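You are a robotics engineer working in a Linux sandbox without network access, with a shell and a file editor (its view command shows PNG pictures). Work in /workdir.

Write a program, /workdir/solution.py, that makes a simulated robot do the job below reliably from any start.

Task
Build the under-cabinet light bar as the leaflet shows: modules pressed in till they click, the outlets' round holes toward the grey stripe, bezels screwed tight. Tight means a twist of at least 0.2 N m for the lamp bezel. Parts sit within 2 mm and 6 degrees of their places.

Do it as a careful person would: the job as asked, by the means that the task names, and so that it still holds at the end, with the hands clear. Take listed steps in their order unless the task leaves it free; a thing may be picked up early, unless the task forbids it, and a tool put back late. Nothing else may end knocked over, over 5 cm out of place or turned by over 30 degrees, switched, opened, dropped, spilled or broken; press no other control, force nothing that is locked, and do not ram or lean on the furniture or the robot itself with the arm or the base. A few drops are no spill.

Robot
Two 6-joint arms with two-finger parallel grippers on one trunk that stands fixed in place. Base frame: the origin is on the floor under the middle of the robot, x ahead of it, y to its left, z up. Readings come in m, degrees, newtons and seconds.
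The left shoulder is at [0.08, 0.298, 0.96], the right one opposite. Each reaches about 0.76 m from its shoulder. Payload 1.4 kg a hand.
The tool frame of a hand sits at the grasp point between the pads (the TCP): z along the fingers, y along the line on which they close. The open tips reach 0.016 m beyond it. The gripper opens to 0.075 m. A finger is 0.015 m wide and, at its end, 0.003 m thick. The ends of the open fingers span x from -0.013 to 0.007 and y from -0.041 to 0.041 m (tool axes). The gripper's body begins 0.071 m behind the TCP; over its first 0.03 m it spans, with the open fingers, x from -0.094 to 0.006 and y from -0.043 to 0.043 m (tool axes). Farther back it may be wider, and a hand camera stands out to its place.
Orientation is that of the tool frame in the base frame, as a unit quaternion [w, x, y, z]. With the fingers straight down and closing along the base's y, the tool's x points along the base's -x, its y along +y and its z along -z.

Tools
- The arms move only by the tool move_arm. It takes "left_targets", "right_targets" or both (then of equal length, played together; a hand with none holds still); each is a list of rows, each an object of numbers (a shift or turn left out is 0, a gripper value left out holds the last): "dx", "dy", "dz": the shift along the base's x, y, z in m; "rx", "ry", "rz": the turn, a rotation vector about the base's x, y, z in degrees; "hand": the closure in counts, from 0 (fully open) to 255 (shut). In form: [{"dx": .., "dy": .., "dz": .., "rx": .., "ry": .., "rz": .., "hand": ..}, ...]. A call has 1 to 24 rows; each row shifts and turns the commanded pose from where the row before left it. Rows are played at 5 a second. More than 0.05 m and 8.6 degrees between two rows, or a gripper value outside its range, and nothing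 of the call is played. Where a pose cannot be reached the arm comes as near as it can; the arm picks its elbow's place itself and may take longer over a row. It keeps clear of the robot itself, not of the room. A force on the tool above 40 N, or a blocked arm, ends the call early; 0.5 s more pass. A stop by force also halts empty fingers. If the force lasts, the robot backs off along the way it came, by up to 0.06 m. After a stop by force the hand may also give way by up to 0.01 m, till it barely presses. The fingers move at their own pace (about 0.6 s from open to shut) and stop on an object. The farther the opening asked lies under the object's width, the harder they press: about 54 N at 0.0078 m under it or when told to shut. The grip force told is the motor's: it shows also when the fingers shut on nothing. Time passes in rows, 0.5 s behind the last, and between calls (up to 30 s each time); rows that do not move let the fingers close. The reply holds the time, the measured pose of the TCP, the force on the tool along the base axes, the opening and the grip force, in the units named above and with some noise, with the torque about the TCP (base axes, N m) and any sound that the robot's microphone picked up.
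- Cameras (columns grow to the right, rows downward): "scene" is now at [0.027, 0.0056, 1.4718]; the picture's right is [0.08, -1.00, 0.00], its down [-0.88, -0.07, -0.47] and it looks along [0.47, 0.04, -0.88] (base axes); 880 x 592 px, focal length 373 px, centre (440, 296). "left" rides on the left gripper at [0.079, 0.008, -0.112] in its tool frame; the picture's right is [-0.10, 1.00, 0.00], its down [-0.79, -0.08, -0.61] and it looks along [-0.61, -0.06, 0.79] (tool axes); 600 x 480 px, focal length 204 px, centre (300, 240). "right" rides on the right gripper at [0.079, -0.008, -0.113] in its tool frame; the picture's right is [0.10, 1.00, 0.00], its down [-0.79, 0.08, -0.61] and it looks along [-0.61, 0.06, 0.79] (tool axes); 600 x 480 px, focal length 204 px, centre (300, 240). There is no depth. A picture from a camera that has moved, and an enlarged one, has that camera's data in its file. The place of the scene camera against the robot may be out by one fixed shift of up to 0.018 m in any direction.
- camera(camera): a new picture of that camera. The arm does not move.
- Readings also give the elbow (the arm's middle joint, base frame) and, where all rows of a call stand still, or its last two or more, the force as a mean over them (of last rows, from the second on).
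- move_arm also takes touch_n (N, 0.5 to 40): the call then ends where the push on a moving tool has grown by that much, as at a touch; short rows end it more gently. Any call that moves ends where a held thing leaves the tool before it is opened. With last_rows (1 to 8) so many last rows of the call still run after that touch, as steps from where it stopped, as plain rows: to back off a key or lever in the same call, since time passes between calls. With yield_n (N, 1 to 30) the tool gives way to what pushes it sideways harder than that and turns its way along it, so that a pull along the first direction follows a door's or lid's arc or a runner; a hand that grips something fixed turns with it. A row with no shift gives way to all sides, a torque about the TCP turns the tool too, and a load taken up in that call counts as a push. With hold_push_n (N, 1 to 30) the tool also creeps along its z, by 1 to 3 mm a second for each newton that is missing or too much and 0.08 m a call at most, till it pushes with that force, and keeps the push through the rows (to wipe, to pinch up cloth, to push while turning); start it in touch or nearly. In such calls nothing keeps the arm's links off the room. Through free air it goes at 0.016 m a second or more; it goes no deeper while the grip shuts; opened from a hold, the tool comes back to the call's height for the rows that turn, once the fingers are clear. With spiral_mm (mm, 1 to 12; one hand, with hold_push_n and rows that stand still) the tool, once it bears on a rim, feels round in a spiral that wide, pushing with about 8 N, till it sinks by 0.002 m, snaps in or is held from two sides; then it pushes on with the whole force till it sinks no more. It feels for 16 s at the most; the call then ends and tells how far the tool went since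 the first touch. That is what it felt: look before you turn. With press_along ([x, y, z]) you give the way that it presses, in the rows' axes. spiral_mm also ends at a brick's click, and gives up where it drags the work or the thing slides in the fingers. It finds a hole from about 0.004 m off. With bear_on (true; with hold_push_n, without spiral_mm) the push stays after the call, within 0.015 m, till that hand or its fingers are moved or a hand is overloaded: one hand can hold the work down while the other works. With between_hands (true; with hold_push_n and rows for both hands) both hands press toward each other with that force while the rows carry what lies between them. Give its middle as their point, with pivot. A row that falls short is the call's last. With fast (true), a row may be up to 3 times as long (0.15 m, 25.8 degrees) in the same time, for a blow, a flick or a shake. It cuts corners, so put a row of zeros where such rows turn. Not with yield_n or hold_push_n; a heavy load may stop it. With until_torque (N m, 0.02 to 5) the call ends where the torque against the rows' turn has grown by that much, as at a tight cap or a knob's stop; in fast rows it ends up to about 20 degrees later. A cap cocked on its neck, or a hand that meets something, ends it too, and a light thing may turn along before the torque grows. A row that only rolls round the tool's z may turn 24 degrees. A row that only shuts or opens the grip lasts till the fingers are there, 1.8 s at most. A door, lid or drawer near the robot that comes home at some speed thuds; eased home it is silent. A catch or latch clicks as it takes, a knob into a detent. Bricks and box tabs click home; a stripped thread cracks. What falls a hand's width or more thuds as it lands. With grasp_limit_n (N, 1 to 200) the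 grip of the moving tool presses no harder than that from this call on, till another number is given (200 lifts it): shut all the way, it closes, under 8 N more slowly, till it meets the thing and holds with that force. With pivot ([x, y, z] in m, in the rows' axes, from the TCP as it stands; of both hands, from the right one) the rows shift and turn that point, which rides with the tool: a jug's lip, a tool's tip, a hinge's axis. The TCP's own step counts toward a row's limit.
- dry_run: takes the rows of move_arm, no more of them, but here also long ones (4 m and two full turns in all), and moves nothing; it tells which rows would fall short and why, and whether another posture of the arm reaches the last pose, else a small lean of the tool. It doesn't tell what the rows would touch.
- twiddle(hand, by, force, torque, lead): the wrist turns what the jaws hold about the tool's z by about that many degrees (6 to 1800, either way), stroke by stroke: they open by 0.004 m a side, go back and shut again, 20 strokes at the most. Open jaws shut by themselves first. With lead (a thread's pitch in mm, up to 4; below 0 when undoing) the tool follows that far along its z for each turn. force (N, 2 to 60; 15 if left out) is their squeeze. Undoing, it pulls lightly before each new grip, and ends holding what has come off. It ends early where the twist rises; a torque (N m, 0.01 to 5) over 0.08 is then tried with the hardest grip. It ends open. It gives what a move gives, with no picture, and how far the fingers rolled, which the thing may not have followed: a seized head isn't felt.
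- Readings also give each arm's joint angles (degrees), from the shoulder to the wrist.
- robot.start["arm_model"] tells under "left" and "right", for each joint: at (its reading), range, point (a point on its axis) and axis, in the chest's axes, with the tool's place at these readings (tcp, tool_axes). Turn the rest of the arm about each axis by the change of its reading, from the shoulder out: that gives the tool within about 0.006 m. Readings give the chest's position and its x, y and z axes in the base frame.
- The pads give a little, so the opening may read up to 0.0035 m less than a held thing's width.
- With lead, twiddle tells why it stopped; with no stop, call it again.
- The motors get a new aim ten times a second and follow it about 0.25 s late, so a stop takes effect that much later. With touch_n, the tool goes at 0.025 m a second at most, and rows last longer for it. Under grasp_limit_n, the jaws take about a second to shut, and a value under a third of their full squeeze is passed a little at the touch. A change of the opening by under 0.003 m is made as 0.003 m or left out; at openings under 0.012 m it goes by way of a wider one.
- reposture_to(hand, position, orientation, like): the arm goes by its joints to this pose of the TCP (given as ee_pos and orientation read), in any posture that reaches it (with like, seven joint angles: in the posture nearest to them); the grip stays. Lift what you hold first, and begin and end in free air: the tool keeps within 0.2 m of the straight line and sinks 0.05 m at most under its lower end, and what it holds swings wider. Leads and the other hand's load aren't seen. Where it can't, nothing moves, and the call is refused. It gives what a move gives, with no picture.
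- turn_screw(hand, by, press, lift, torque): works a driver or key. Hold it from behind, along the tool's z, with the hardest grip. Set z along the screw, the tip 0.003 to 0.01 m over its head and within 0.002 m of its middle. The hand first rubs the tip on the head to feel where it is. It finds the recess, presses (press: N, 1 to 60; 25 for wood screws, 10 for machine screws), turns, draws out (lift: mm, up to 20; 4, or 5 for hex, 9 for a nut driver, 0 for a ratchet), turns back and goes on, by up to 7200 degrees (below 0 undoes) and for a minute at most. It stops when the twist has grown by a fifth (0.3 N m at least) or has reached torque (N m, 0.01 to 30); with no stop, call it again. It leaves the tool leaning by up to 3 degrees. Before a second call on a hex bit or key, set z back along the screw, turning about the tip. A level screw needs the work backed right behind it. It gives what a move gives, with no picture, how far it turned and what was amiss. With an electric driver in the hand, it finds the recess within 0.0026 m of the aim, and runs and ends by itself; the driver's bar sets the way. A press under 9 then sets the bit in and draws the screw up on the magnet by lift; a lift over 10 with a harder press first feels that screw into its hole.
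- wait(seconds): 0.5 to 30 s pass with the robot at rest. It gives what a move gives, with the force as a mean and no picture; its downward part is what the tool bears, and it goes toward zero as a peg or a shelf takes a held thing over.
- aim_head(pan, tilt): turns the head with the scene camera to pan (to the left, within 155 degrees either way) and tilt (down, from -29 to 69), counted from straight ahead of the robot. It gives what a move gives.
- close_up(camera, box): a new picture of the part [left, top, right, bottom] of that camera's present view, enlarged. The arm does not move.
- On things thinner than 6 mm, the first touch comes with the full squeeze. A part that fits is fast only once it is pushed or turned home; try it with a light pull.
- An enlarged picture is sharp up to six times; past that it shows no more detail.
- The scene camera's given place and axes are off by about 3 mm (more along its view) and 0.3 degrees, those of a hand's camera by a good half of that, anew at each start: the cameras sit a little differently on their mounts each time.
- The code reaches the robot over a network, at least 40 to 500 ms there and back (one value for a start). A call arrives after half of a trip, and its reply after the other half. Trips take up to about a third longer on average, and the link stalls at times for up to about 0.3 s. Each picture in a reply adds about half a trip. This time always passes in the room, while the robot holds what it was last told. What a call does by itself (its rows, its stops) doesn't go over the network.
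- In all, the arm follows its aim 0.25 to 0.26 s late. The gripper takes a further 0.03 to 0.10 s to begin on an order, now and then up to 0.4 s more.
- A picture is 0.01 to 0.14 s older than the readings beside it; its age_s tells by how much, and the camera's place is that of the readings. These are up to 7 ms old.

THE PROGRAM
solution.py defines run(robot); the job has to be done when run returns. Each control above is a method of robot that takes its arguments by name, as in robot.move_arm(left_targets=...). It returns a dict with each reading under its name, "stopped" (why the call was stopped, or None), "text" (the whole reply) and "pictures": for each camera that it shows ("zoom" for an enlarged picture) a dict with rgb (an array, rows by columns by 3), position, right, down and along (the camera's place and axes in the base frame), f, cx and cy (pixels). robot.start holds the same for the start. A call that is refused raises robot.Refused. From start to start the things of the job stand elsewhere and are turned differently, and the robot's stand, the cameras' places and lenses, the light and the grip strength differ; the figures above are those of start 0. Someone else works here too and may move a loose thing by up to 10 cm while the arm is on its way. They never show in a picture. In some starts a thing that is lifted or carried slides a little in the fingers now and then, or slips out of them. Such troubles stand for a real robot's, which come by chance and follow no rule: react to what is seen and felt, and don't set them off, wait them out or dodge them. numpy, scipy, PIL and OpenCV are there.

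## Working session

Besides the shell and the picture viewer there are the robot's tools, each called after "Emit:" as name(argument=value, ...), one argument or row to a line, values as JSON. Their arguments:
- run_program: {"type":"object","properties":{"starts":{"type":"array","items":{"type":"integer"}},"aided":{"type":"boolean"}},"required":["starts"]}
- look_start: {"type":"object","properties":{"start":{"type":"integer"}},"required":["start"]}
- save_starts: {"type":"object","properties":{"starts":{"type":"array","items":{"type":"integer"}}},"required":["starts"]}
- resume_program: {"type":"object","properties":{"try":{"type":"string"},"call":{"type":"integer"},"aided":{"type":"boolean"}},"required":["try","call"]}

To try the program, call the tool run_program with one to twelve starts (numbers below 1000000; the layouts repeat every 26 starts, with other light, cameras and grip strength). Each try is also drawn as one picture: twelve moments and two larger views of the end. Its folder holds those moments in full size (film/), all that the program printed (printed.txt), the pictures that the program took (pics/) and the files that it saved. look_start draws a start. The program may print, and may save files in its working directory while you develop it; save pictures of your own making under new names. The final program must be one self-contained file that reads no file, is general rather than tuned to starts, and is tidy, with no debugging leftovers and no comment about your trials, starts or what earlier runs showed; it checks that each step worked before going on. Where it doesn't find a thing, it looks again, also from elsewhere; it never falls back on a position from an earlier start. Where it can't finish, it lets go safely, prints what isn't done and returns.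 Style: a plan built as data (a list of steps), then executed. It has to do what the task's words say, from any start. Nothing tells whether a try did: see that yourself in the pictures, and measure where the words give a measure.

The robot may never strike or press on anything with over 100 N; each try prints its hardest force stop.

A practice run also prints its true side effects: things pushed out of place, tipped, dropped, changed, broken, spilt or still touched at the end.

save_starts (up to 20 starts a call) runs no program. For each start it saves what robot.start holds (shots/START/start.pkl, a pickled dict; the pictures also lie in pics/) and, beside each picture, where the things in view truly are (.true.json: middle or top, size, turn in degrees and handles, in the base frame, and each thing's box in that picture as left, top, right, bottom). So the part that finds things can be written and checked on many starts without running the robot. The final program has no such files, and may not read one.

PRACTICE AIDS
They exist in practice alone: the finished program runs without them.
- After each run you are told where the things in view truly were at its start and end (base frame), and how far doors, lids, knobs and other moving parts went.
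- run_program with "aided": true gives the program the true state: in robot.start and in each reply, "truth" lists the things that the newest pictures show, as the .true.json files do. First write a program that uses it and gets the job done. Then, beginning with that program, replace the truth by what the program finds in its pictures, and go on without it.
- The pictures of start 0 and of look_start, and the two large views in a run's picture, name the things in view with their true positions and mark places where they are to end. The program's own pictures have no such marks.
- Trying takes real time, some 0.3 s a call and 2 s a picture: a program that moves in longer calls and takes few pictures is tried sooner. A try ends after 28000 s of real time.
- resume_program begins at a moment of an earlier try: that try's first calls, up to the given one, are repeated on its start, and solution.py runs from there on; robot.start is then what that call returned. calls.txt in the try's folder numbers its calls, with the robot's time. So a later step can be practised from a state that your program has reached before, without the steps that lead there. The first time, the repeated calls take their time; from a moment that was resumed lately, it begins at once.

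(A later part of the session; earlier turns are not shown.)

View /tmp/s.png

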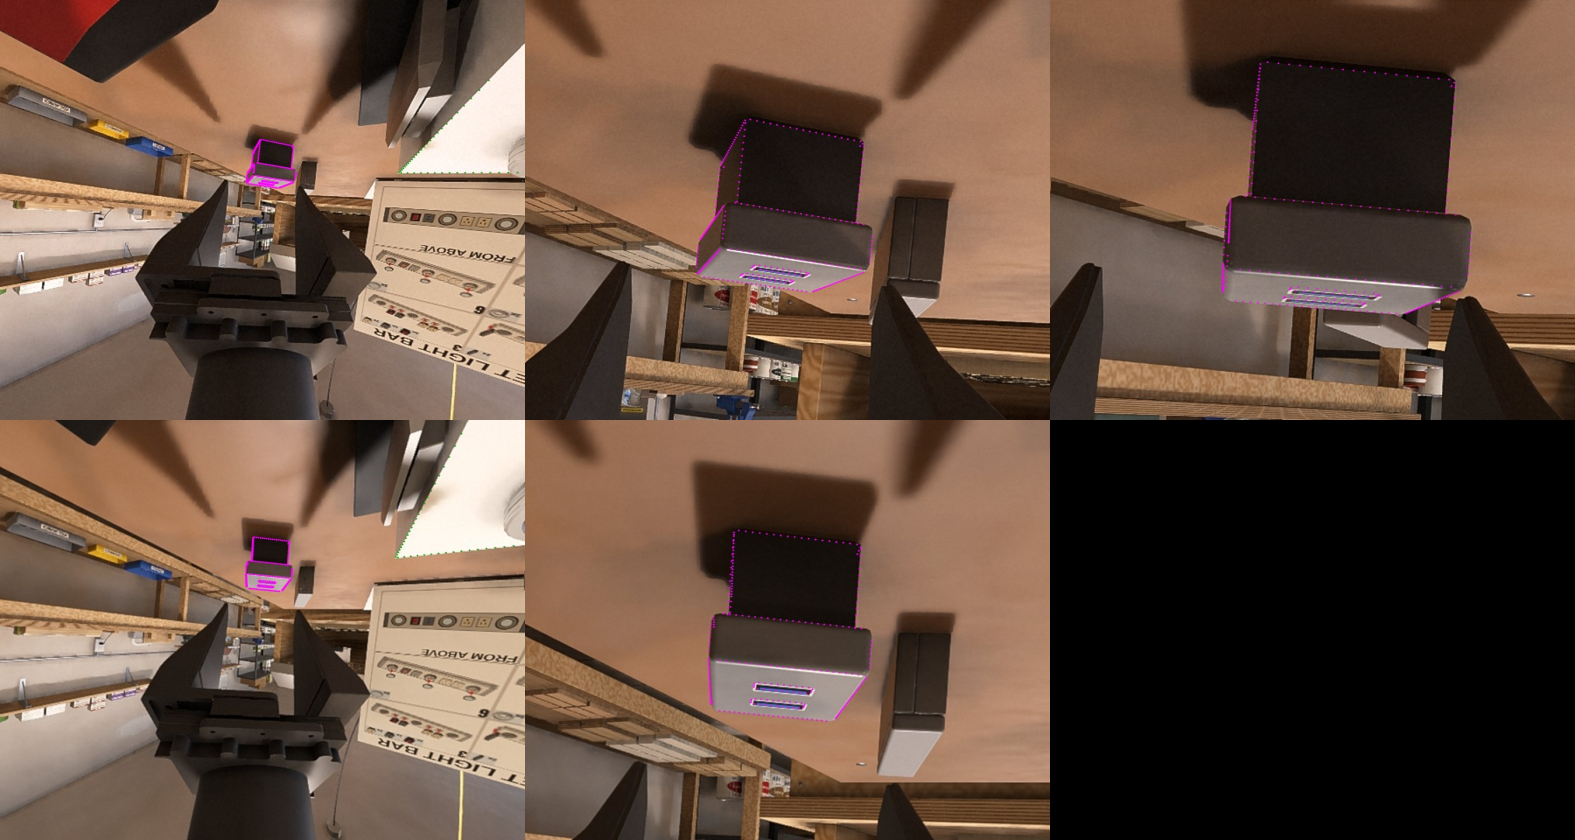

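```bash
cd /workdir; wc -l src/*; cat /tmp/body.py | head -60
```

```text
   171 src/a_geometry.py
   354 src/b_shapes.py
   110 src/c_vision.py
   240 src/d_tracker.py
   212 src/e_arm.py
   310 src/f_survey.py
   357 src/g_planner.py
   215 src/h_bench.py
   336 src/i_handler.py
   358 src/j_fitter.py
   163 src/k_main.py
  2826 total
quiet()
start = int(os.getcwd().split('start')[-1])
c = Builder(Counted(robot), make_plan())
c.gather = lambda: None
names = {21: ['USB module', 'switch', 'middle lamp'], 47: ['USB module', 'middle lamp', 'middle reflector', 'middle lens', 'middle bezel']}.get(start, ['first outlet', 'second outlet', 'USB module', 'switch'])
by = {s.name: s for s in c.plan}
c.open_steps = lambda: [s for s in [by[n] for n in names] + [s for s in c.plan if s.name not in names] if s.name not in c.done]
_dev['last'] = len(names)
plain = ways_in
def forced(room, side, kind, seat, poses):
    leads, costs = plain(room, side, kind, seat, poses)
    if start == 47 and abs(seat[1, 3] - 0.02) < 0.07 and side == ('right' if kind == 'usb' else 'left') and kind in ('usb', 'lamp'):
        costs = costs + NOWHERE
    if start not in (21, 47) and kind in MODULES:
        costs[0] += NOWHERE
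        costs[1] -= 1.5
    return leads, costs
globals()['ways_in'] = forced
try:
    try:
        c.build()
    except SystemExit:
        pass
    if start == 21:
        seat = by['middle lamp'].seat
        def hard(arm, pose, point, most=0):
            away = outward(arm.side, pose)
            arm.lag[:] = 0
            push = FEEL * DOWN
            for f, s in ((12, .2), (19, .45), (22, .55), (25, .6), (26.5, .6), (28, .6), (30, .6)) if most == 1 else ((12, .3), (20, .6), (25, .75), (28, .75), (31, .75)) if most == 2 else ((12, .2), (19, .45)):
                harder = f * (DOWN + s * away)
                q = arm.wanted(pose)
                ok = arm.bear([(pose, (push + harder) / 2), (pose, harder)], point, 2, may_stop=True)
                log('HARD', f, s, apart(forward(arm.side, q), forward(arm.side, q + arm.strain(q, point, harder))), arm.reply[arm.side + '_ft_force'], (arm.pose() - pose)[:3, 3] * 1000, ok)
                push = harder
                if not ok:
                    return
            if most == 3:
                arm.play([{}] * 24, may_stop=True, hold_push_n=30, press_along=[float(v) for v in unit(push)])
                log('HOLD', arm.reply[arm.side + '_ft_force'], (arm.pose() - pose)[:3, 3] * 1000)
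                if arm.reply['stopped']:
                    return
            arm.bear([(pose, share * push) for share in (0.6, 0.3, 0)], point, 2)
        c.press = hard
        for mode in (1, 2, 3):
            c.push_home('lamp', seat, 0, mode)
            c.tracker.follow(SHAPES['lamp'], seat, np.ones(6), 'bar')
            c.look_at_work(c.arm)
            truth(c.robot, 'charger', 'lamp module')
    c.withdraw()
except BaseException:
    print(traceback.format_exc())
```

```bash
cd /workdir; cat src/e_arm.py
```

```text
# ---------------------------------------------------------------- arms

FRICTION = np.array([0.36, 1.4, 0.7, 0.68, 0.66, 0.58])
STIFFNESS = np.array([80, 80, 80, 10, 10, 10]) * DEG
PARK_JOINTS = {"left": np.array([55.0, 10, 90, 75, 0, 0]), "right": np.array([-55.0, 10, 90, 75, 0, 0])}
OPEN = 75 * MM
DOWN = np.array([0, 0, -1.0])
MOST_SLANT = 0.6


class Trouble(Exception):
    """Something didn't go as it should."""


def read_pose(reply, side):
    w, x, y, z = reply[side + "_orientation"]
    return frame(reply[side + "_ee_pos"], Rotation.from_quat([x, y, z, w]).as_matrix())


def counts(gap):
    return float(np.clip(255 * (1 - gap / OPEN), 0, 255))


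class Arm:
    """Moves one arm to true poses, leading each joint by its friction."""

    def __init__(self, robot, tracker, side):
        self.robot, self.tracker, self.side = robot, tracker, side
        self.q = joints(side, read_pose(robot.start, side))
        self.aim, self.lag = self.q.copy(), np.zeros(6)
        self.friction = FRICTION.copy()
        self.doubt = np.array([np.diag([0.5, (0.3 * friction) ** 2]) for friction in FRICTION])
        self.reply, self.gap, self.clicks = robot.start, robot.start[side + "_finger_gap"], 0
        model, eye = robot.start["arm_model"][side], Picture(side, robot.start["pictures"][side])
        chest = frame(robot.start["chest position"], np.array(robot.start["chest axes"]).T)
        u, _, vt = np.linalg.svd(np.array(model["tool_axes"]).T)
        tracker.mounts[side] = inverse(chest @ frame(model["tcp"], u @ vt)) @ eye.read

    def pose(self):
        return self.tracker.tool(self.side, self.q, self.lag)

    def view(self):
        """A stand-in for a picture taken now, to tell where things would show."""
        return View(self.side, (self.q, self.lag, self.gap))

    def wanted(self, pose):
        return np.clip(self.tracker.readings(self.side, pose, self.lag), JOINT_LOW + 1, JOINT_HIGH - 1)

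    def note(self, reply):
        q = joints(self.side, read_pose(reply, self.side))
        self.tracker.arm_moved(self.side, np.maximum(abs(q - self.q) - 0.1, 0))
        self.q, self.reply, self.gap = q, reply, reply[self.side + "_finger_gap"]
        self.clicks += bool(re.search(r"heard:.*(snap|click)", reply["text"]))
        if reply["stopped"]:
            self.restart()

    def restart(self):
        """After a stop the robot aims at where the tool is."""
        self.aim = self.q.copy()
        self.doubt[:, 0, 0] += 2

    def line(self, pose, start=None, step=25 * MM):
        """Joint readings along a straight way."""
        start = self.pose() if start is None else start
        shift, spin = pose[:3, 3] - start[:3, 3], rotvec(pose[:3, :3] @ start[:3, :3].T)
        n = max(1, math.ceil(norm(shift) / step), math.ceil(norm(spin) / (5 * DEG)))
        return [self.wanted(frame(start[:3, 3] + shift * k / n, rot(spin * k / n) @ start[:3, :3]))
                for k in range(1, n + 1)]

    def sweep(self, goal, start=None, pace=1.0):
        """Joint readings along a way on which all joints turn evenly."""
        start = self.q if start is None else start
        n = 1
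        while True:
            path = [start + (goal - start) * k / n for k in range(n + 1)]
            longest = max(self._steps(a, b) for a, b in zip(path, path[1:])) / pace
            if longest <= 1:
                return path[1:]
            n = math.ceil(n * longest)

    def _steps(self, a, b):
        distance, angle = apart(forward(self.side, a), forward(self.side, b))
        return max(distance / 0.045, angle / 8)

    def strain(self, q, point, force):
        """How far the soft joints' aim must lie beyond them for a point of the tool to push so."""
        return jacobian(self.side, q, point)[:3].T @ force / STIFFNESS

    def rows(self, path, point=(0, 0, 0), force=(0, 0, 0)):
        """Rows for a way of joint readings; the commanded pose is taken to follow them."""
        rows, last = [], self.q
        for q in path:
            moving = np.clip(abs(q - last) / 0.15, 0, 1)
            self.lag = self.lag + moving * (np.sign(q - last) - self.lag)
            rows += self.rows_to(q + self.lag * self.friction + (self.strain(q, point, force) if any(force) else 0))
            last = q
        return rows

    def rows_to(self, aim):
        rows = []
        for q in self.sweep(aim, self.aim):
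            a, b = forward(self.side, self.aim), forward(self.side, q)
            values = np.r_[b[:3, 3] - a[:3, 3], rotvec(b[:3, :3] @ a[:3, :3].T) / DEG]
            rows.append(dict(zip(("dx", "dy", "dz", "rx", "ry", "rz"), map(float, values))))
            self.aim = q.copy()
        return rows

    def play(self, rows, may_stop=False, **options):
        """Plays rows and tells whether all of them ran."""
        for first in range(0, len(rows), 24):
            self.note(self.robot.move_arm(**{self.side + "_targets": rows[first:first + 24]}, **options))
            if self.reply["stopped"] and may_stop:
                return False
            if self.reply["stopped"]:
                raise Trouble(f"the {self.side} arm was stopped: {self.reply['stopped']}")
        return True

    def follow(self, path, rest=3):
        """Goes a way through free air."""
        start = self.q
        before = (self.q, self.aim, self.lag)  #D
        self.play(self.rows(path) + [{}] * rest)
        moves(self, before, path, rest)  #D
        if rest > 1:
            self.learn(start, path[-1])

    def learn(self, start, goal):
        """Where the joints came to rest tells of their true aim and their friction."""
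        error = self.q - goal
        if apart(forward(self.side, self.q), forward(self.side, goal))[0] > (0.03 if goal[2] > 24 else 0.06):
            self.restart()
            raise Trouble(f"the {self.side} arm didn't get where it was sent")
        self.doubt[:, 0, 0] += 0.02 + np.minimum(abs(self.q - start) / 120, 0.4)
        self.doubt[:, 1, 1] += (0.03 * FRICTION) ** 2
        sliding = ((self.q - start) * self.lag > 0.3) | (error * self.lag < -0.15)
        for k in np.flatnonzero(sliding & (abs(self.lag) > 0.9)):
            slope = np.array([1, -self.lag[k]])
            gain = self.doubt[k] @ slope / (slope @ self.doubt[k] @ slope + 0.1)
            self.doubt[k] -= np.outer(gain, slope @ self.doubt[k])
            self.aim[k], self.friction[k] = (self.aim[k], self.friction[k]) + gain * np.clip(error[k], -2, 2)
        self.friction = np.clip(self.friction, 0.3 * FRICTION, 2 * FRICTION)

    def go(self, pose, step=25 * MM, rest=3):
        self.follow(self.line(pose, step=step), rest)

    def rise(self, height, step=10 * MM):
        self.go(raised(self.pose(), height), step, rest=2)

    def bear(self, keys, point, rest=1, **options):
        """Goes through pairs of a pose and the force with which a point of the tool is to push there."""
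        rows = []
        self.lag[1] = 1
        for pose, force in keys:
            q = self.wanted(pose)
            rows += self.rows_to(q + self.lag * self.friction * (1, 1, 1, 0, 0, 0) + self.strain(q, point, force))
        return self.play(rows + [{}] * rest, **options)

    def firm_push(self, pose, point, force):
        """The straightest push with this downward force that the soft joints can give, or else their hardest."""
        q, away = self.wanted(pose), outward(self.side, pose)
        for downward, slant in itertools.product(np.arange(force, 0, -0.5), np.linspace(0, MOST_SLANT, 13)):
            push = downward * (DOWN + slant * away)
            distance, angle = apart(forward(self.side, q), forward(self.side, q + self.strain(q, point, push)))
            if distance < 0.122 and angle < 18 and norm(push) < 36:
                break
        return push

    def relax(self):
        """Stops pushing, and stays."""
        self.play(self.rows_to(self.q + np.clip(self.aim - self.q, -0.5 * self.friction, 0.5 * self.friction)) + [{}])

    def spread(self, gap):
        if abs(gap - self.gap) > 1.5 * MM:
            self.play([{"hand": counts(gap)}])

    def shut(self, force):
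        self.play([{"hand": 255}, {}], grasp_limit_n=force)

    def picture(self, around=None, radius=None):
        """The hand camera's whole view, or an enlarged one round a point in the camera's axes."""
        if around is None:
            data = self.robot.camera(camera=self.side)["pictures"][self.side]
        else:
            whole = self.robot.start["pictures"][self.side]
            size = np.array(np.shape(whole["rgb"])[1::-1])
            middle = np.array([whole["cx"], whole["cy"]]) + whole["f"] * around[:2] / around[2]
            half = size / size[1] * np.clip(whole["f"] * radius / around[2], size[1] / 12, size[1] / 2.2)
            middle = np.clip(middle, half + 0.01, size - half - 0.01)
            data = enlarge(self.robot, self.side, middle - half, middle + half)
        picture = Picture(self.side, data)
        q = joints(self.side, picture.read @ inverse(self.tracker.mounts[self.side]))
        picture.hand = (q, self.lag.copy(), self.gap)
        return picture


def enlarge(robot, camera, low, high):
    return robot.close_up(camera=camera, box=[float(v) for v in (*low, *high)])["pictures"]["zoom"]


def move_both(left, right, left_path, right_path):
    starts = left.q, right.q
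    rows = [left.rows(left_path), right.rows(right_path)]
    count = max(map(len, rows)) + 3
    rows = [own + [{}] * (count - len(own)) for own in rows]
    for first in range(0, count, 24):
        reply = left.robot.move_arm(left_targets=rows[0][first:first + 24], right_targets=rows[1][first:first + 24])
        left.note(reply)
        right.note(reply)
        if reply["stopped"]:
            raise Trouble(f"the arms were stopped: {reply['stopped']}")
    left.learn(starts[0], left_path[-1])
    right.learn(starts[1], right_path[-1])
```

```bash
cd /workdir; cat src/g_planner.py
```

```text
# ---------------------------------------------------------------- choosing grasps

GRID = 2 * MM
GRID_CORNER, GRID_SIZE = np.array([-0.1, -0.8]), (520, 800)
PLATFORM_X, PLATFORM_Z, TABLE_SIDE = 0.17, 0.905, 0.33
TIP, PAD = np.array([7, 0, 15.5]) * MM, np.array([0.5, 0, 9]) * MM
PINCH_HEIGHT = {"lamp": 9, "reflector": 3.5, "lens": 4.5, "bezel": 22, "outlet": 24, "usb": 24, "switch": 24,
                "cover": 20, **{form: SHAPES[form].pinch / MM - 9 for form in FALLS}}
LOWEST_PINCH = {"lamp": 6, **dict.fromkeys(MODULES, 20.5)}
SHORTEST = {"cover": 27, **dict.fromkeys(MODULES, 11)}
OPENING = {"lamp": 54, "reflector": 54, "lens": 54, "bezel": 72, "outlet": 56, "usb": 56, "switch": 56, "cover": 36,
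           **{form: min(72, np.ptp(SHAPES[form].corners[:, 1]) / MM + 20) for form in FALLS}}
ONE_WAY = ("cover", *FALLS)
SYMMETRY = {"lamp": 36, "reflector": 36, "lens": 36, "bezel": 36, "outlet": 1, "usb": 2, "switch": 2, "cover": 1}
TILTS = np.arange(-12, 61, 3.0)
LEAN, SWEEP_GAP, REACH_RESERVE = 7.0, 5 * MM, 5 * MM
NOWHERE, DETOUR = 1000.0, 7.0

# In mm over its seat, a part enters at height, comes to rest at floor and counts as in from inside on,
# if it seems to be no farther aside than this. It is tipped about an edge at reach from its middle,
# and dipped in so far back.
Entry = collections.namedtuple("Entry", "height floor inside aside reach back")
ENTRIES = {"cover": Entry(24, 12, 17, 4, -20, 10), "lamp": Entry(5.8, 0, 5, 2.5, 19, 3.5),
           "reflector": Entry(4.1, 0, 2.4, 2.5, -9, 2.5), "lens": Entry(5, 0, 5.5, 3.5, 0, 0),
           "bezel": Entry(36, 6, 8.5, 2.5, 0, 0), **dict.fromkeys(MODULES, Entry(21.2, 0, 4.5, 6, 22, 5))}
Grasp = collections.namedtuple("Grasp", "cost side opening heading tilt bank short", defaults=[0, 0])


def finger_points(gap):
    half = gap / MM / 2
    outline = [(7.2, 15.5, 2.8), (1, 15.5, 2.8), (-6, 15.5, 2.8), (7.4, 8, 4.3), (-11, 8, 4.3), (7.5, -2, 6),
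               (-19, -2, 6), (7.6, -12, 8), (-26, -12, 8), (8, -26, 14), (-36, -26, 14), (8, -42, 21), (-48, -42, 21),
               (8.5, -60, 29), (-60, -60, 29)]
    return np.array([(x, side * (half + y), z) for side in (-1, 1) for x, z, thick in outline
                     for y in (0, thick)]) * MM


def body_points(side):
    """The gripper's body, the camera and its boom in the tool frame."""
    view, up = np.array([-0.61, 0, 0.79]), np.array([0.79, 0, 0.61])
    camera = np.array([79, 8 if side == "left" else -8, -112]) - 12 * view
    cube = [camera + a * view + b * up + (0, c, 0) for a, b, c in itertools.product((-13, 0, 13), repeat=3)]
    boom = np.linspace(camera + 6 * up, (0, 0, -150), 6)
    body = list(itertools.product((-94, -45, 9), (-48, -24, 0, 24, 48), (-71, -101)))
    return np.vstack([cube, boom, body]) * MM


class Room:
    """The height of everything on the table, to keep the hands off it."""

    def __init__(self, clutter, things, shunned, shifts):
        x, y = GRID_CORNER[:, None, None] + GRID * np.indices(GRID_SIZE)
        pixels = np.dstack([AREA_Y[1] - y, AREA_X[1] - x]).astype(np.float32) * MAP_SCALE
        self.top = cv2.remap(clutter, pixels, None, cv2.INTER_NEAREST, borderMode=cv2.BORDER_REPLICATE)
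        self.top += np.float32(TABLE_Z)
        self.top[x < PLATFORM_X] = PLATFORM_Z
        hulls = [apply(pose, hull) for shape, pose in things for hull in shape.hulls]
        for hull in sorted(hulls, key=lambda corners: corners[:, 2].max()):
            outline = cv2.convexHull(np.rint(16 * (hull[:, 1::-1] - GRID_CORNER[::-1]) / GRID).astype(np.int32))
            cv2.fillConvexPoly(self.top, outline, float(hull[:, 2].max()), shift=4)
        self.shunned, self.shifts, self._widened = shunned, shifts, {}

    def height(self, points, margin):
        """The greatest height within the margin (mm) round each point."""
        if margin not in self._widened:
            disc = cv2.getStructuringElement(cv2.MORPH_ELLIPSE, (2 * round(margin * MM / GRID) + 1,) * 2)
            self._widened[margin] = cv2.dilate(self.top, disc)
        cells = np.clip(np.rint((points[..., :2] - GRID_CORNER) / GRID).astype(int), 0, np.array(GRID_SIZE) - 1)
        return self._widened[margin][cells[..., 0], cells[..., 1]]

    def headroom(self, poses, points, margin):
        """For each tool pose, how far the lowest of its points stays above things."""
        world = points @ poses[:, :3, :3].transpose(0, 2, 1) + poses[:, None, :3, 3]
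        return (world[..., 2] - self.height(world, margin)).min(1)

    def reach(self, side, poses):
        """Joint angles, and the spare reach in mm that the arm's errors leave."""
        q, spare = solve(side, poses[:, :3, :3], poses[:, :3, 3] - self.shifts[side])
        gain = stretch(q) @ self.shifts[side] / MM
        return q, spare / MM - np.max([-0.33 * gain, 0.5 * gain, gain - 3], 0)

    def reach_cost(self, side, poses):
        q, spare = self.reach(side, poses)
        slack = np.minimum(q - JOINT_LOW, JOINT_HIGH - q)[:, [0, 1, 3, 4, 5]].min(1)
        return (NOWHERE * ((spare < 4.5) | (slack < 7)) + np.interp(spare, (4, 7, 10, 16, 26), (13, 6, 2.5, 0.8, 0))
                + np.clip(1 - slack / 25, 0, 1) * 2 + (q[:, 5] / 100) ** 2)

    def cost(self, side, poses, gap):
        """How awkward tool poses are: by reach, joint limits, nearness to things, and earlier trouble there."""
        cost = self.reach_cost(side, poses)
        within = cost < NOWHERE
        poses, fingers, body = poses[within], finger_points(gap), body_points(side)
        tight = self.headroom(poses, body, 6) / MM
        near = NOWHERE * ((tight < 2) | (self.headroom(poses, fingers, 0) < 1 * MM))
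        near += np.clip(1 - tight / 15, 0, 1) * 4 + np.clip(1 - self.headroom(poses, body, 20) / 0.02, 0, 1) * 1.5
        for margin, price in ((2, 3), (4, 1), (8, 0.5)):
            near += price * (self.headroom(poses, fingers, margin) < 0)
        for pose in self.shunned:
            alike = np.einsum("nij,ij->n", poses[:, :3, :3], pose[:3, :3]) > 1 + 2 * math.cos(15 * DEG)
            near += 2 * (alike & (abs(poses[:, :3, 3] - pose[:3, 3]) < (0.03, 0.03, 0.08)).all(1))
        cost[within] += near
        return cost

    def open_spots(self, bar, count):
        """Places before the housing with the most bare table round them."""
        room = ndimage.distance_transform_edt(self.top < TABLE_Z + 1 * MM) * GRID
        x, y = GRID_CORNER[:, None, None] + GRID * np.indices(GRID_SIZE)
        worth = np.minimum(room, 0.075) - 0.08 * np.hypot(x - 0.39, y)
        worth[(x < 0.29) | (x > bar[0, 3]) | (abs(y - bar[1, 3]) > 0.26) | (room < 0.036)] = -1
        spots = []
        while len(spots) < count and worth.max() > -1:
            best = np.unravel_index(worth.argmax(), worth.shape)
            spots.append((x[best], y[best], room[best]))
            worth[np.hypot(x - x[best], y - y[best]) < 0.035] = -1
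        return spots


def tipped(pivot, toward, angle):
    """The motion that tips things about a point so that their side in that direction goes down."""
    rotation = rot(np.cross((0, 0, 1), toward) * angle * DEG)
    return frame(pivot - rotation @ pivot, rotation)


def hardship_of(room, form, pose):
    """The cost of a part's easiest square grasp, if the arms should reach a little less far than they seem to."""
    room, grasps = copy.copy(room), pose @ square_grasps(form)[1]
    room.shifts = {side: shift - (REACH_RESERVE, 0, 0) for side, shift in room.shifts.items()}
    return min(room.cost(side, grasps, (OPENING[form] - 4) * MM).min() for side in SIDES)


def width_of(form, heading):
    """A part's width between fingers whose heading is given in the part's axes."""
    across = int(abs(wrap(heading, 180)) < 45 or form in ONE_WAY)
    return np.ptp(SHAPES[form].corners[:, across]) - 1.4 * MM * ("bezel" in form)


def skew_of(form, heading):
    """By how much the fingers are turned against a part's faces."""
    return 0 * heading if form in ROUND else wrap(heading, 180 if form in ONE_WAY else 90)


def is_square(form, grasp):
    return not (grasp.bank or grasp.short or skew_of(form, grasp.heading))


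def grasp_pose(form, heading, tilt, bank=0.0, short=0.0):
    """The tool's pose in a part's axes; short is how many mm nearer than usual the fingers pinch."""
    rotation, back = attitude(heading, tilt, bank), turn(2, heading)[:, 0] * -MM
    if form in FALLS:
        return frame((0, 0, SHAPES[form].pinch) + short * back - rotation @ PAD, rotation)
    height = PINCH_HEIGHT[form]
    if form == "bezel":
        height = min(height + 0.35 * max(0, tilt - 35), 33.5 - abs(bank) / 2)
    if form == "lens":
        height = np.interp(tilt, (42, 48), (height, 3.5))
    short += np.interp(tilt, (0, 45), (7, 0))
    return frame((0, 0, height * MM) + short * back - rotation @ TIP, rotation)


@functools.lru_cache(None)
def square_grasps(form):
    """Headings, tilts and tool poses of the grasps that leave a part as it stands."""
    step = 10 if form in ROUND else 180 if form in ONE_WAY else 90
    tilts = np.arange(-48, 61, 2.0) if form in FALLS else TILTS
    angles = np.array(list(itertools.product(np.arange(0.0, 360, step), tilts)))
    return angles, np.array([grasp_pose(form, *pair) for pair in angles])


@functools.lru_cache(None)
def skewed_grasps(form):
    """Grasps that reach farther but twist or tilt the part, with what that costs."""
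    steepest = {"cover": 35, "reflector": 10, "lens": 10}.get(form, 15)
    shorts = np.unique(np.linspace(0, SHORTEST.get(form, 0), 4))
    reaches = [*itertools.product(np.arange(18, 43, 3), [0]), *itertools.product(np.arange(45, 67, 1.5), shorts)]
    angles = np.array([(heading, tilt, bank, short) for heading in np.arange(0, 360, 7.5) for tilt, short in reaches
                       for bank in np.linspace(-steepest, steepest, 7) if abs(skew_of(form, heading)) < 55])
    poses = np.array([grasp_pose(form, *four) for four in angles])
    fingers = finger_points(OPENING[form] * MM if form in ROUND else OPEN)
    fingers = np.vstack([fingers, (fingers[:-2] + fingers[2:])[fingers[:-2, 1] * fingers[2:, 1] > 0] / 2])
    up = np.array([turn(2, heading) @ turn(0, bank)[:, 2] for heading, _, bank, _ in angles])
    points = fingers @ poses[:, :3, :3].transpose(0, 2, 1) + poses[:, None, :3, 3]
    depth = np.max([SHAPES[form].depth(points + back * MM * up[:, None]).max(1) for back in (0, 8, 16, 24)], 0)
    twist, tilt = (35, 14) if form == "cover" else (22, 7)
    price = 1 + (skew_of(form, angles[:, 0]) / twist) ** 2 + (angles[:, 2] / tilt) ** 2
    price += 6 * (angles[:, 3] / SHORTEST.get(form, 1)) ** 2
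    free = depth < -3 * MM
    return angles[free], poses[free], (price + np.clip(depth / MM + 6, 0, None))[free]


def ways_in(room, side, kind, seat, poses):
    """The directions in which a part can slide into its seat, with their costs for tool poses in its axes.

    A module slides along one of the outward diagonals; the second is less direct, but needs less reach.
    """
    entry, leads, costs = ENTRIES[kind], [outward(side, seat)], []
    if kind in MODULES:
        leads = [seat[:3, :3] @ unit(np.sign(leads[0] @ seat[:3, :3]) * (1, sign, 0)) for sign in (1, -1)]
    gap = 42 * MM if kind in MODULES else width_of(kind, 0) + 6 * MM
    home = room.cost(side, raised(seat, 14.5 * MM if kind == "cover" else 0) @ poses, gap)
    rim, hover = (raised(seat, (entry.height + up) * MM) for up in (0, 10))
    for lead, price in zip(leads, (0, 1.5)):
        ways = rim @ poses, tipped(hover[:3, 3], lead, LEAN * np.sign(entry.reach)) @ hover @ poses
        spare = np.min([room.reach(side, way)[1] for way in ways], 0)
        costs.append(np.max([home, *(room.reach_cost(side, way) for way in ways)], 0)
                     + price + np.interp(spare, (12, 20, 32, 45), (3, 1.5, 0.5, 0)))
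    return leads, np.array(costs)


class Step(collections.namedtuple("Step", "name kind seat place secure base", defaults=[None])):
    """A part's kind and seat, the ways to place and to secure it, and the step whose loose part it covers."""

    def costs(self, room, side, bar, poses):
        """How awkward it is to fit the part with the tool at these poses in the part's axes."""
        _, costs = ways_in(room, side, self.kind, bar @ self.seat, poses)
        tilt = np.arccos(-poses[:, 2, 2].clip(-1, 1)) / DEG
        return costs.min(0) + ((tilt - 12) / 18) ** 2 + np.interp(tilt, (45.5, 47, 55, 56), (0, 8, 14, NOWHERE))


class Sweep:
    """The errand of drawing a far round part nearer with the overhanging face of an end cover."""
    kind = "cover"

    def __init__(self, room, bar, part, hardship):
        self.room, self.part, self.aside, self.hardship = room, part, (part.pose - bar)[1, 3], hardship
        self.ways = {side: list(self.free_ways(side)) for side in SIDES}

    def free_ways(self, side):
        """Prices, the cover's first poses and its shifts, for the ways that lessen the hardship of taking the part."""
        part, corners, now = self.part, SHAPES[self.part.form].corners, self.hardship(self.part.pose)
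        behind = (corners[:, 0] + corners[:, 2]).max() + SWEEP_GAP
        level = max(4 * MM, height_of(part.form) - 12 * MM)
        for sign, angle in itertools.product((-1, 1), range(20, 76, 5)):
            axes = turn(2, heading_of(outward(side, part.pose)) + sign * angle)
            push, rotation = sign * axes[:, 1], axes @ turn(0, -sign * 45)
            edge = part.pose[:3, 3] - (behind - level) * push + (0, 0, level)
            start = frame(edge - rotation @ (29, sign * 7.75, 0) * MM, rotation)
            for length in np.arange(0, 61, 10) * MM:
                shift, gain = length * push, (length - SWEEP_GAP) * math.sin(angle * DEG) / MM
                room = min(self.room.headroom(shifted(pose, shift)[None], points, 5)[0]
                           for pose, points in ((part.pose, corners), (start, SHAPES[self.kind].samples[:, :3])))
                if room < -1 * MM or abs(self.aside + shift[1]) > max(TABLE_SIDE, abs(self.aside)):
                    break
                then = min(20, self.hardship(shifted(part.pose, shift - SWEEP_GAP * push))) if gain > 8 else now
                if then < now - 3:
                    yield from ((then / 2 + abs(gain - 30) / 6, pose, shift) for pose in (start, start @ HALF_TURN))

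    def way_costs(self, side, poses):
        """For each way, how awkward it is with the tool at these poses in the cover's axes."""
        costs = [price + np.max([self.room.cost(side, shifted(start, share * shift) @ poses, width_of(self.kind, 0))
                                 for share in (0, 0.5, 1)], 0) for price, start, shift in self.ways[side]]
        return np.reshape(costs, (-1, len(poses)))

    def costs(self, room, side, bar, poses):
        return self.way_costs(side, poses).min(0, initial=NOWHERE)


def turn_costs(room, side, form, bar, poses):
    """Places to set a fallen part down turned, with their costs for each tool pose in the part's axes."""
    shape, tipping = SHAPES[form], frame(rotation=turn(1, -FALLS[form].angle))
    corners = apply(tipping, shape.corners)
    landing = shifted(tipping, -np.r_[apply(tipping, shape.middle)[:2], corners[:, 2].min()])
    places = np.array([upright(x, y, TABLE_Z, yaw) @ landing
                       for x, y, _ in room.open_spots(bar, 8) for yaw in range(0, 360, 15)]).reshape(-1, 4, 4)
    costs = np.full((len(places), len(poses)), NOWHERE)
    for k in np.flatnonzero((landing @ poses)[:, 2, 2] < -0.4):
        costs[:, k] = room.cost(side, places @ poses[k], OPENING[form] * MM)
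    for margin, price in ((6, NOWHERE), (20, 2)):
        costs += price * (room.headroom(places, shape.corners, margin) < -1 * MM)[:, None]
    return costs, places


def onward_costs(room, step, form, bar):
    """For each arm and square grasp, the cost of turning a fallen part, or of fitting an upright one."""
    _, poses = square_grasps(form)
    if form in FALLS:
        return {side: turn_costs(room, side, form, bar, poses)[0].min(0, initial=NOWHERE) for side in SIDES}
    folds = SYMMETRY[form]
    return {side: np.tile(step.costs(room, side, bar, poses).reshape(folds, -1).min(0), folds) for side in SIDES}


def easiest_of(onward):
    return min(costs.min() for costs in onward.values())


def detour_cost(form, onward):
    """From what cost on it is better to set a part down and take it anew than to go on with it."""
    return 3 * DETOUR if form in FALLS else np.clip(easiest_of(onward) + 4, DETOUR, 3 * DETOUR)


def choose_grasp(room, form, pose, onward):
    """The best grasp of a part; onward gives what would follow each square grasp, if not a detour."""
    angles, poses = square_grasps(form)
    openings = [(OPENING[form] * MM, 0), ((OPENING[form] - 7) * MM, 2.5)]
    found, easiest, detour = [], NOWHERE, detour_cost(form, onward)
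    for side, (opening, narrow) in itertools.product(SIDES, openings):
        cost = room.cost(side, pose @ poses, opening) + narrow
        easiest = min(easiest, cost.min())
        cost += np.minimum(onward[side], detour + (angles[:, 1] / 30) ** 2)
        found.append(Grasp(cost.min(), side, opening, *angles[cost.argmin()]))
    if easiest > 4:
        angles, poses, price = skewed_grasps(form)
        for side, (opening, narrow) in itertools.product(SIDES, openings if form in ROUND else [(OPEN, 0)]):
            cost = room.cost(side, pose @ poses, opening) + narrow + price + detour + (angles[:, 1] / 30) ** 2
            found.append(Grasp(cost.min(), side, opening, *angles[cost.argmin()]))
    return min(found)


def choose_spot(room, bar, side, form, held, onward, lean):
    """Where and how turned to set a held part down, so that it can be taken up and fitted.

    The part may lean by so many degrees, to let the fingers point down more steeply.
    """
    _, poses = square_grasps(form)
    usable = {arm: onward[arm] < NOWHERE for arm in SIDES}
    corners, tipping = SHAPES[form].corners, tipped(np.zeros(3), unit(held[2, :3] * (1, 1, 0) + 1e-9), lean)
    landing = raised(tipping, max(0, -apply(tipping, corners)[:, 2].min()))
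    tool = landing @ inverse(held)
    tool = raised(tool, max(0, 1.5 * MM - apply(tool, finger_points(OPENING[form] * MM))[:, 2].min()))
    best = (3 * NOWHERE, None)
    for x, y, free in room.open_spots(bar, 14):
        places = np.array([upright(x, y, TABLE_Z, yaw) for yaw in range(0, 360, 10)])
        cost = room.cost(side, places @ tool, OPENING[form] * MM)
        cost += np.clip((0.065 if form == "cover" else 0.05) - free, 0, 1) * 150
        cost += 2 * NOWHERE * (room.headroom(places, corners, 6) < -1 * MM)
        again = None
        for k in np.argsort(cost):
            if cost[k] >= best[0]:
                break
            if again is None or form not in ROUND:
                again = min((room.cost(arm, places[k] @ poses[usable[arm]], OPENING[form] * MM)
                             + onward[arm][usable[arm]]).min(initial=40) for arm in SIDES)
            if cost[k] + again < best[0]:
                best = (cost[k] + again, places[k] @ landing)
    return best


def any_spot(room, bar, side, form, held):
    """A pose in which the held part or the fingers touch the table, however the part may then lie."""
    x, y, _ = (room.open_spots(bar, 1) or [(0.35, bar[1, 3], 0)])[0]
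    tool = frame(rotation=attitude(heading_of(outward(side, upright(x, y, 0))), 15))
    lowest = apply(tool, np.vstack([apply(held, SHAPES[form].corners), TIP]))[:, 2].min()
    return shifted(tool @ held, (x, y, TABLE_Z - lowest))


def choose_stroke(room, side, kind, place, opening):
    """Headings, clockwise, and the tilt for the longest easy stroke round a part."""
    headings = heading_of(outward(side, place)) - yaw_of(place) + np.arange(90, -91, -6)
    options = []
    for tilt in np.arange(0, 43, 3):
        poses = np.array([place @ grasp_pose(kind, heading, tilt) for heading in headings])
        costs = room.cost(side, poses, opening)
        for count in range(5, 19):
            worst = np.lib.stride_tricks.sliding_window_view(costs, count).max(1)
            first = worst.argmin()
            options.append((worst[first] + 70 / count + (tilt / 25) ** 2, tilt, first, count))
    _, tilt, first, count = min(options)
    return headings[first:first + count], tilt
```

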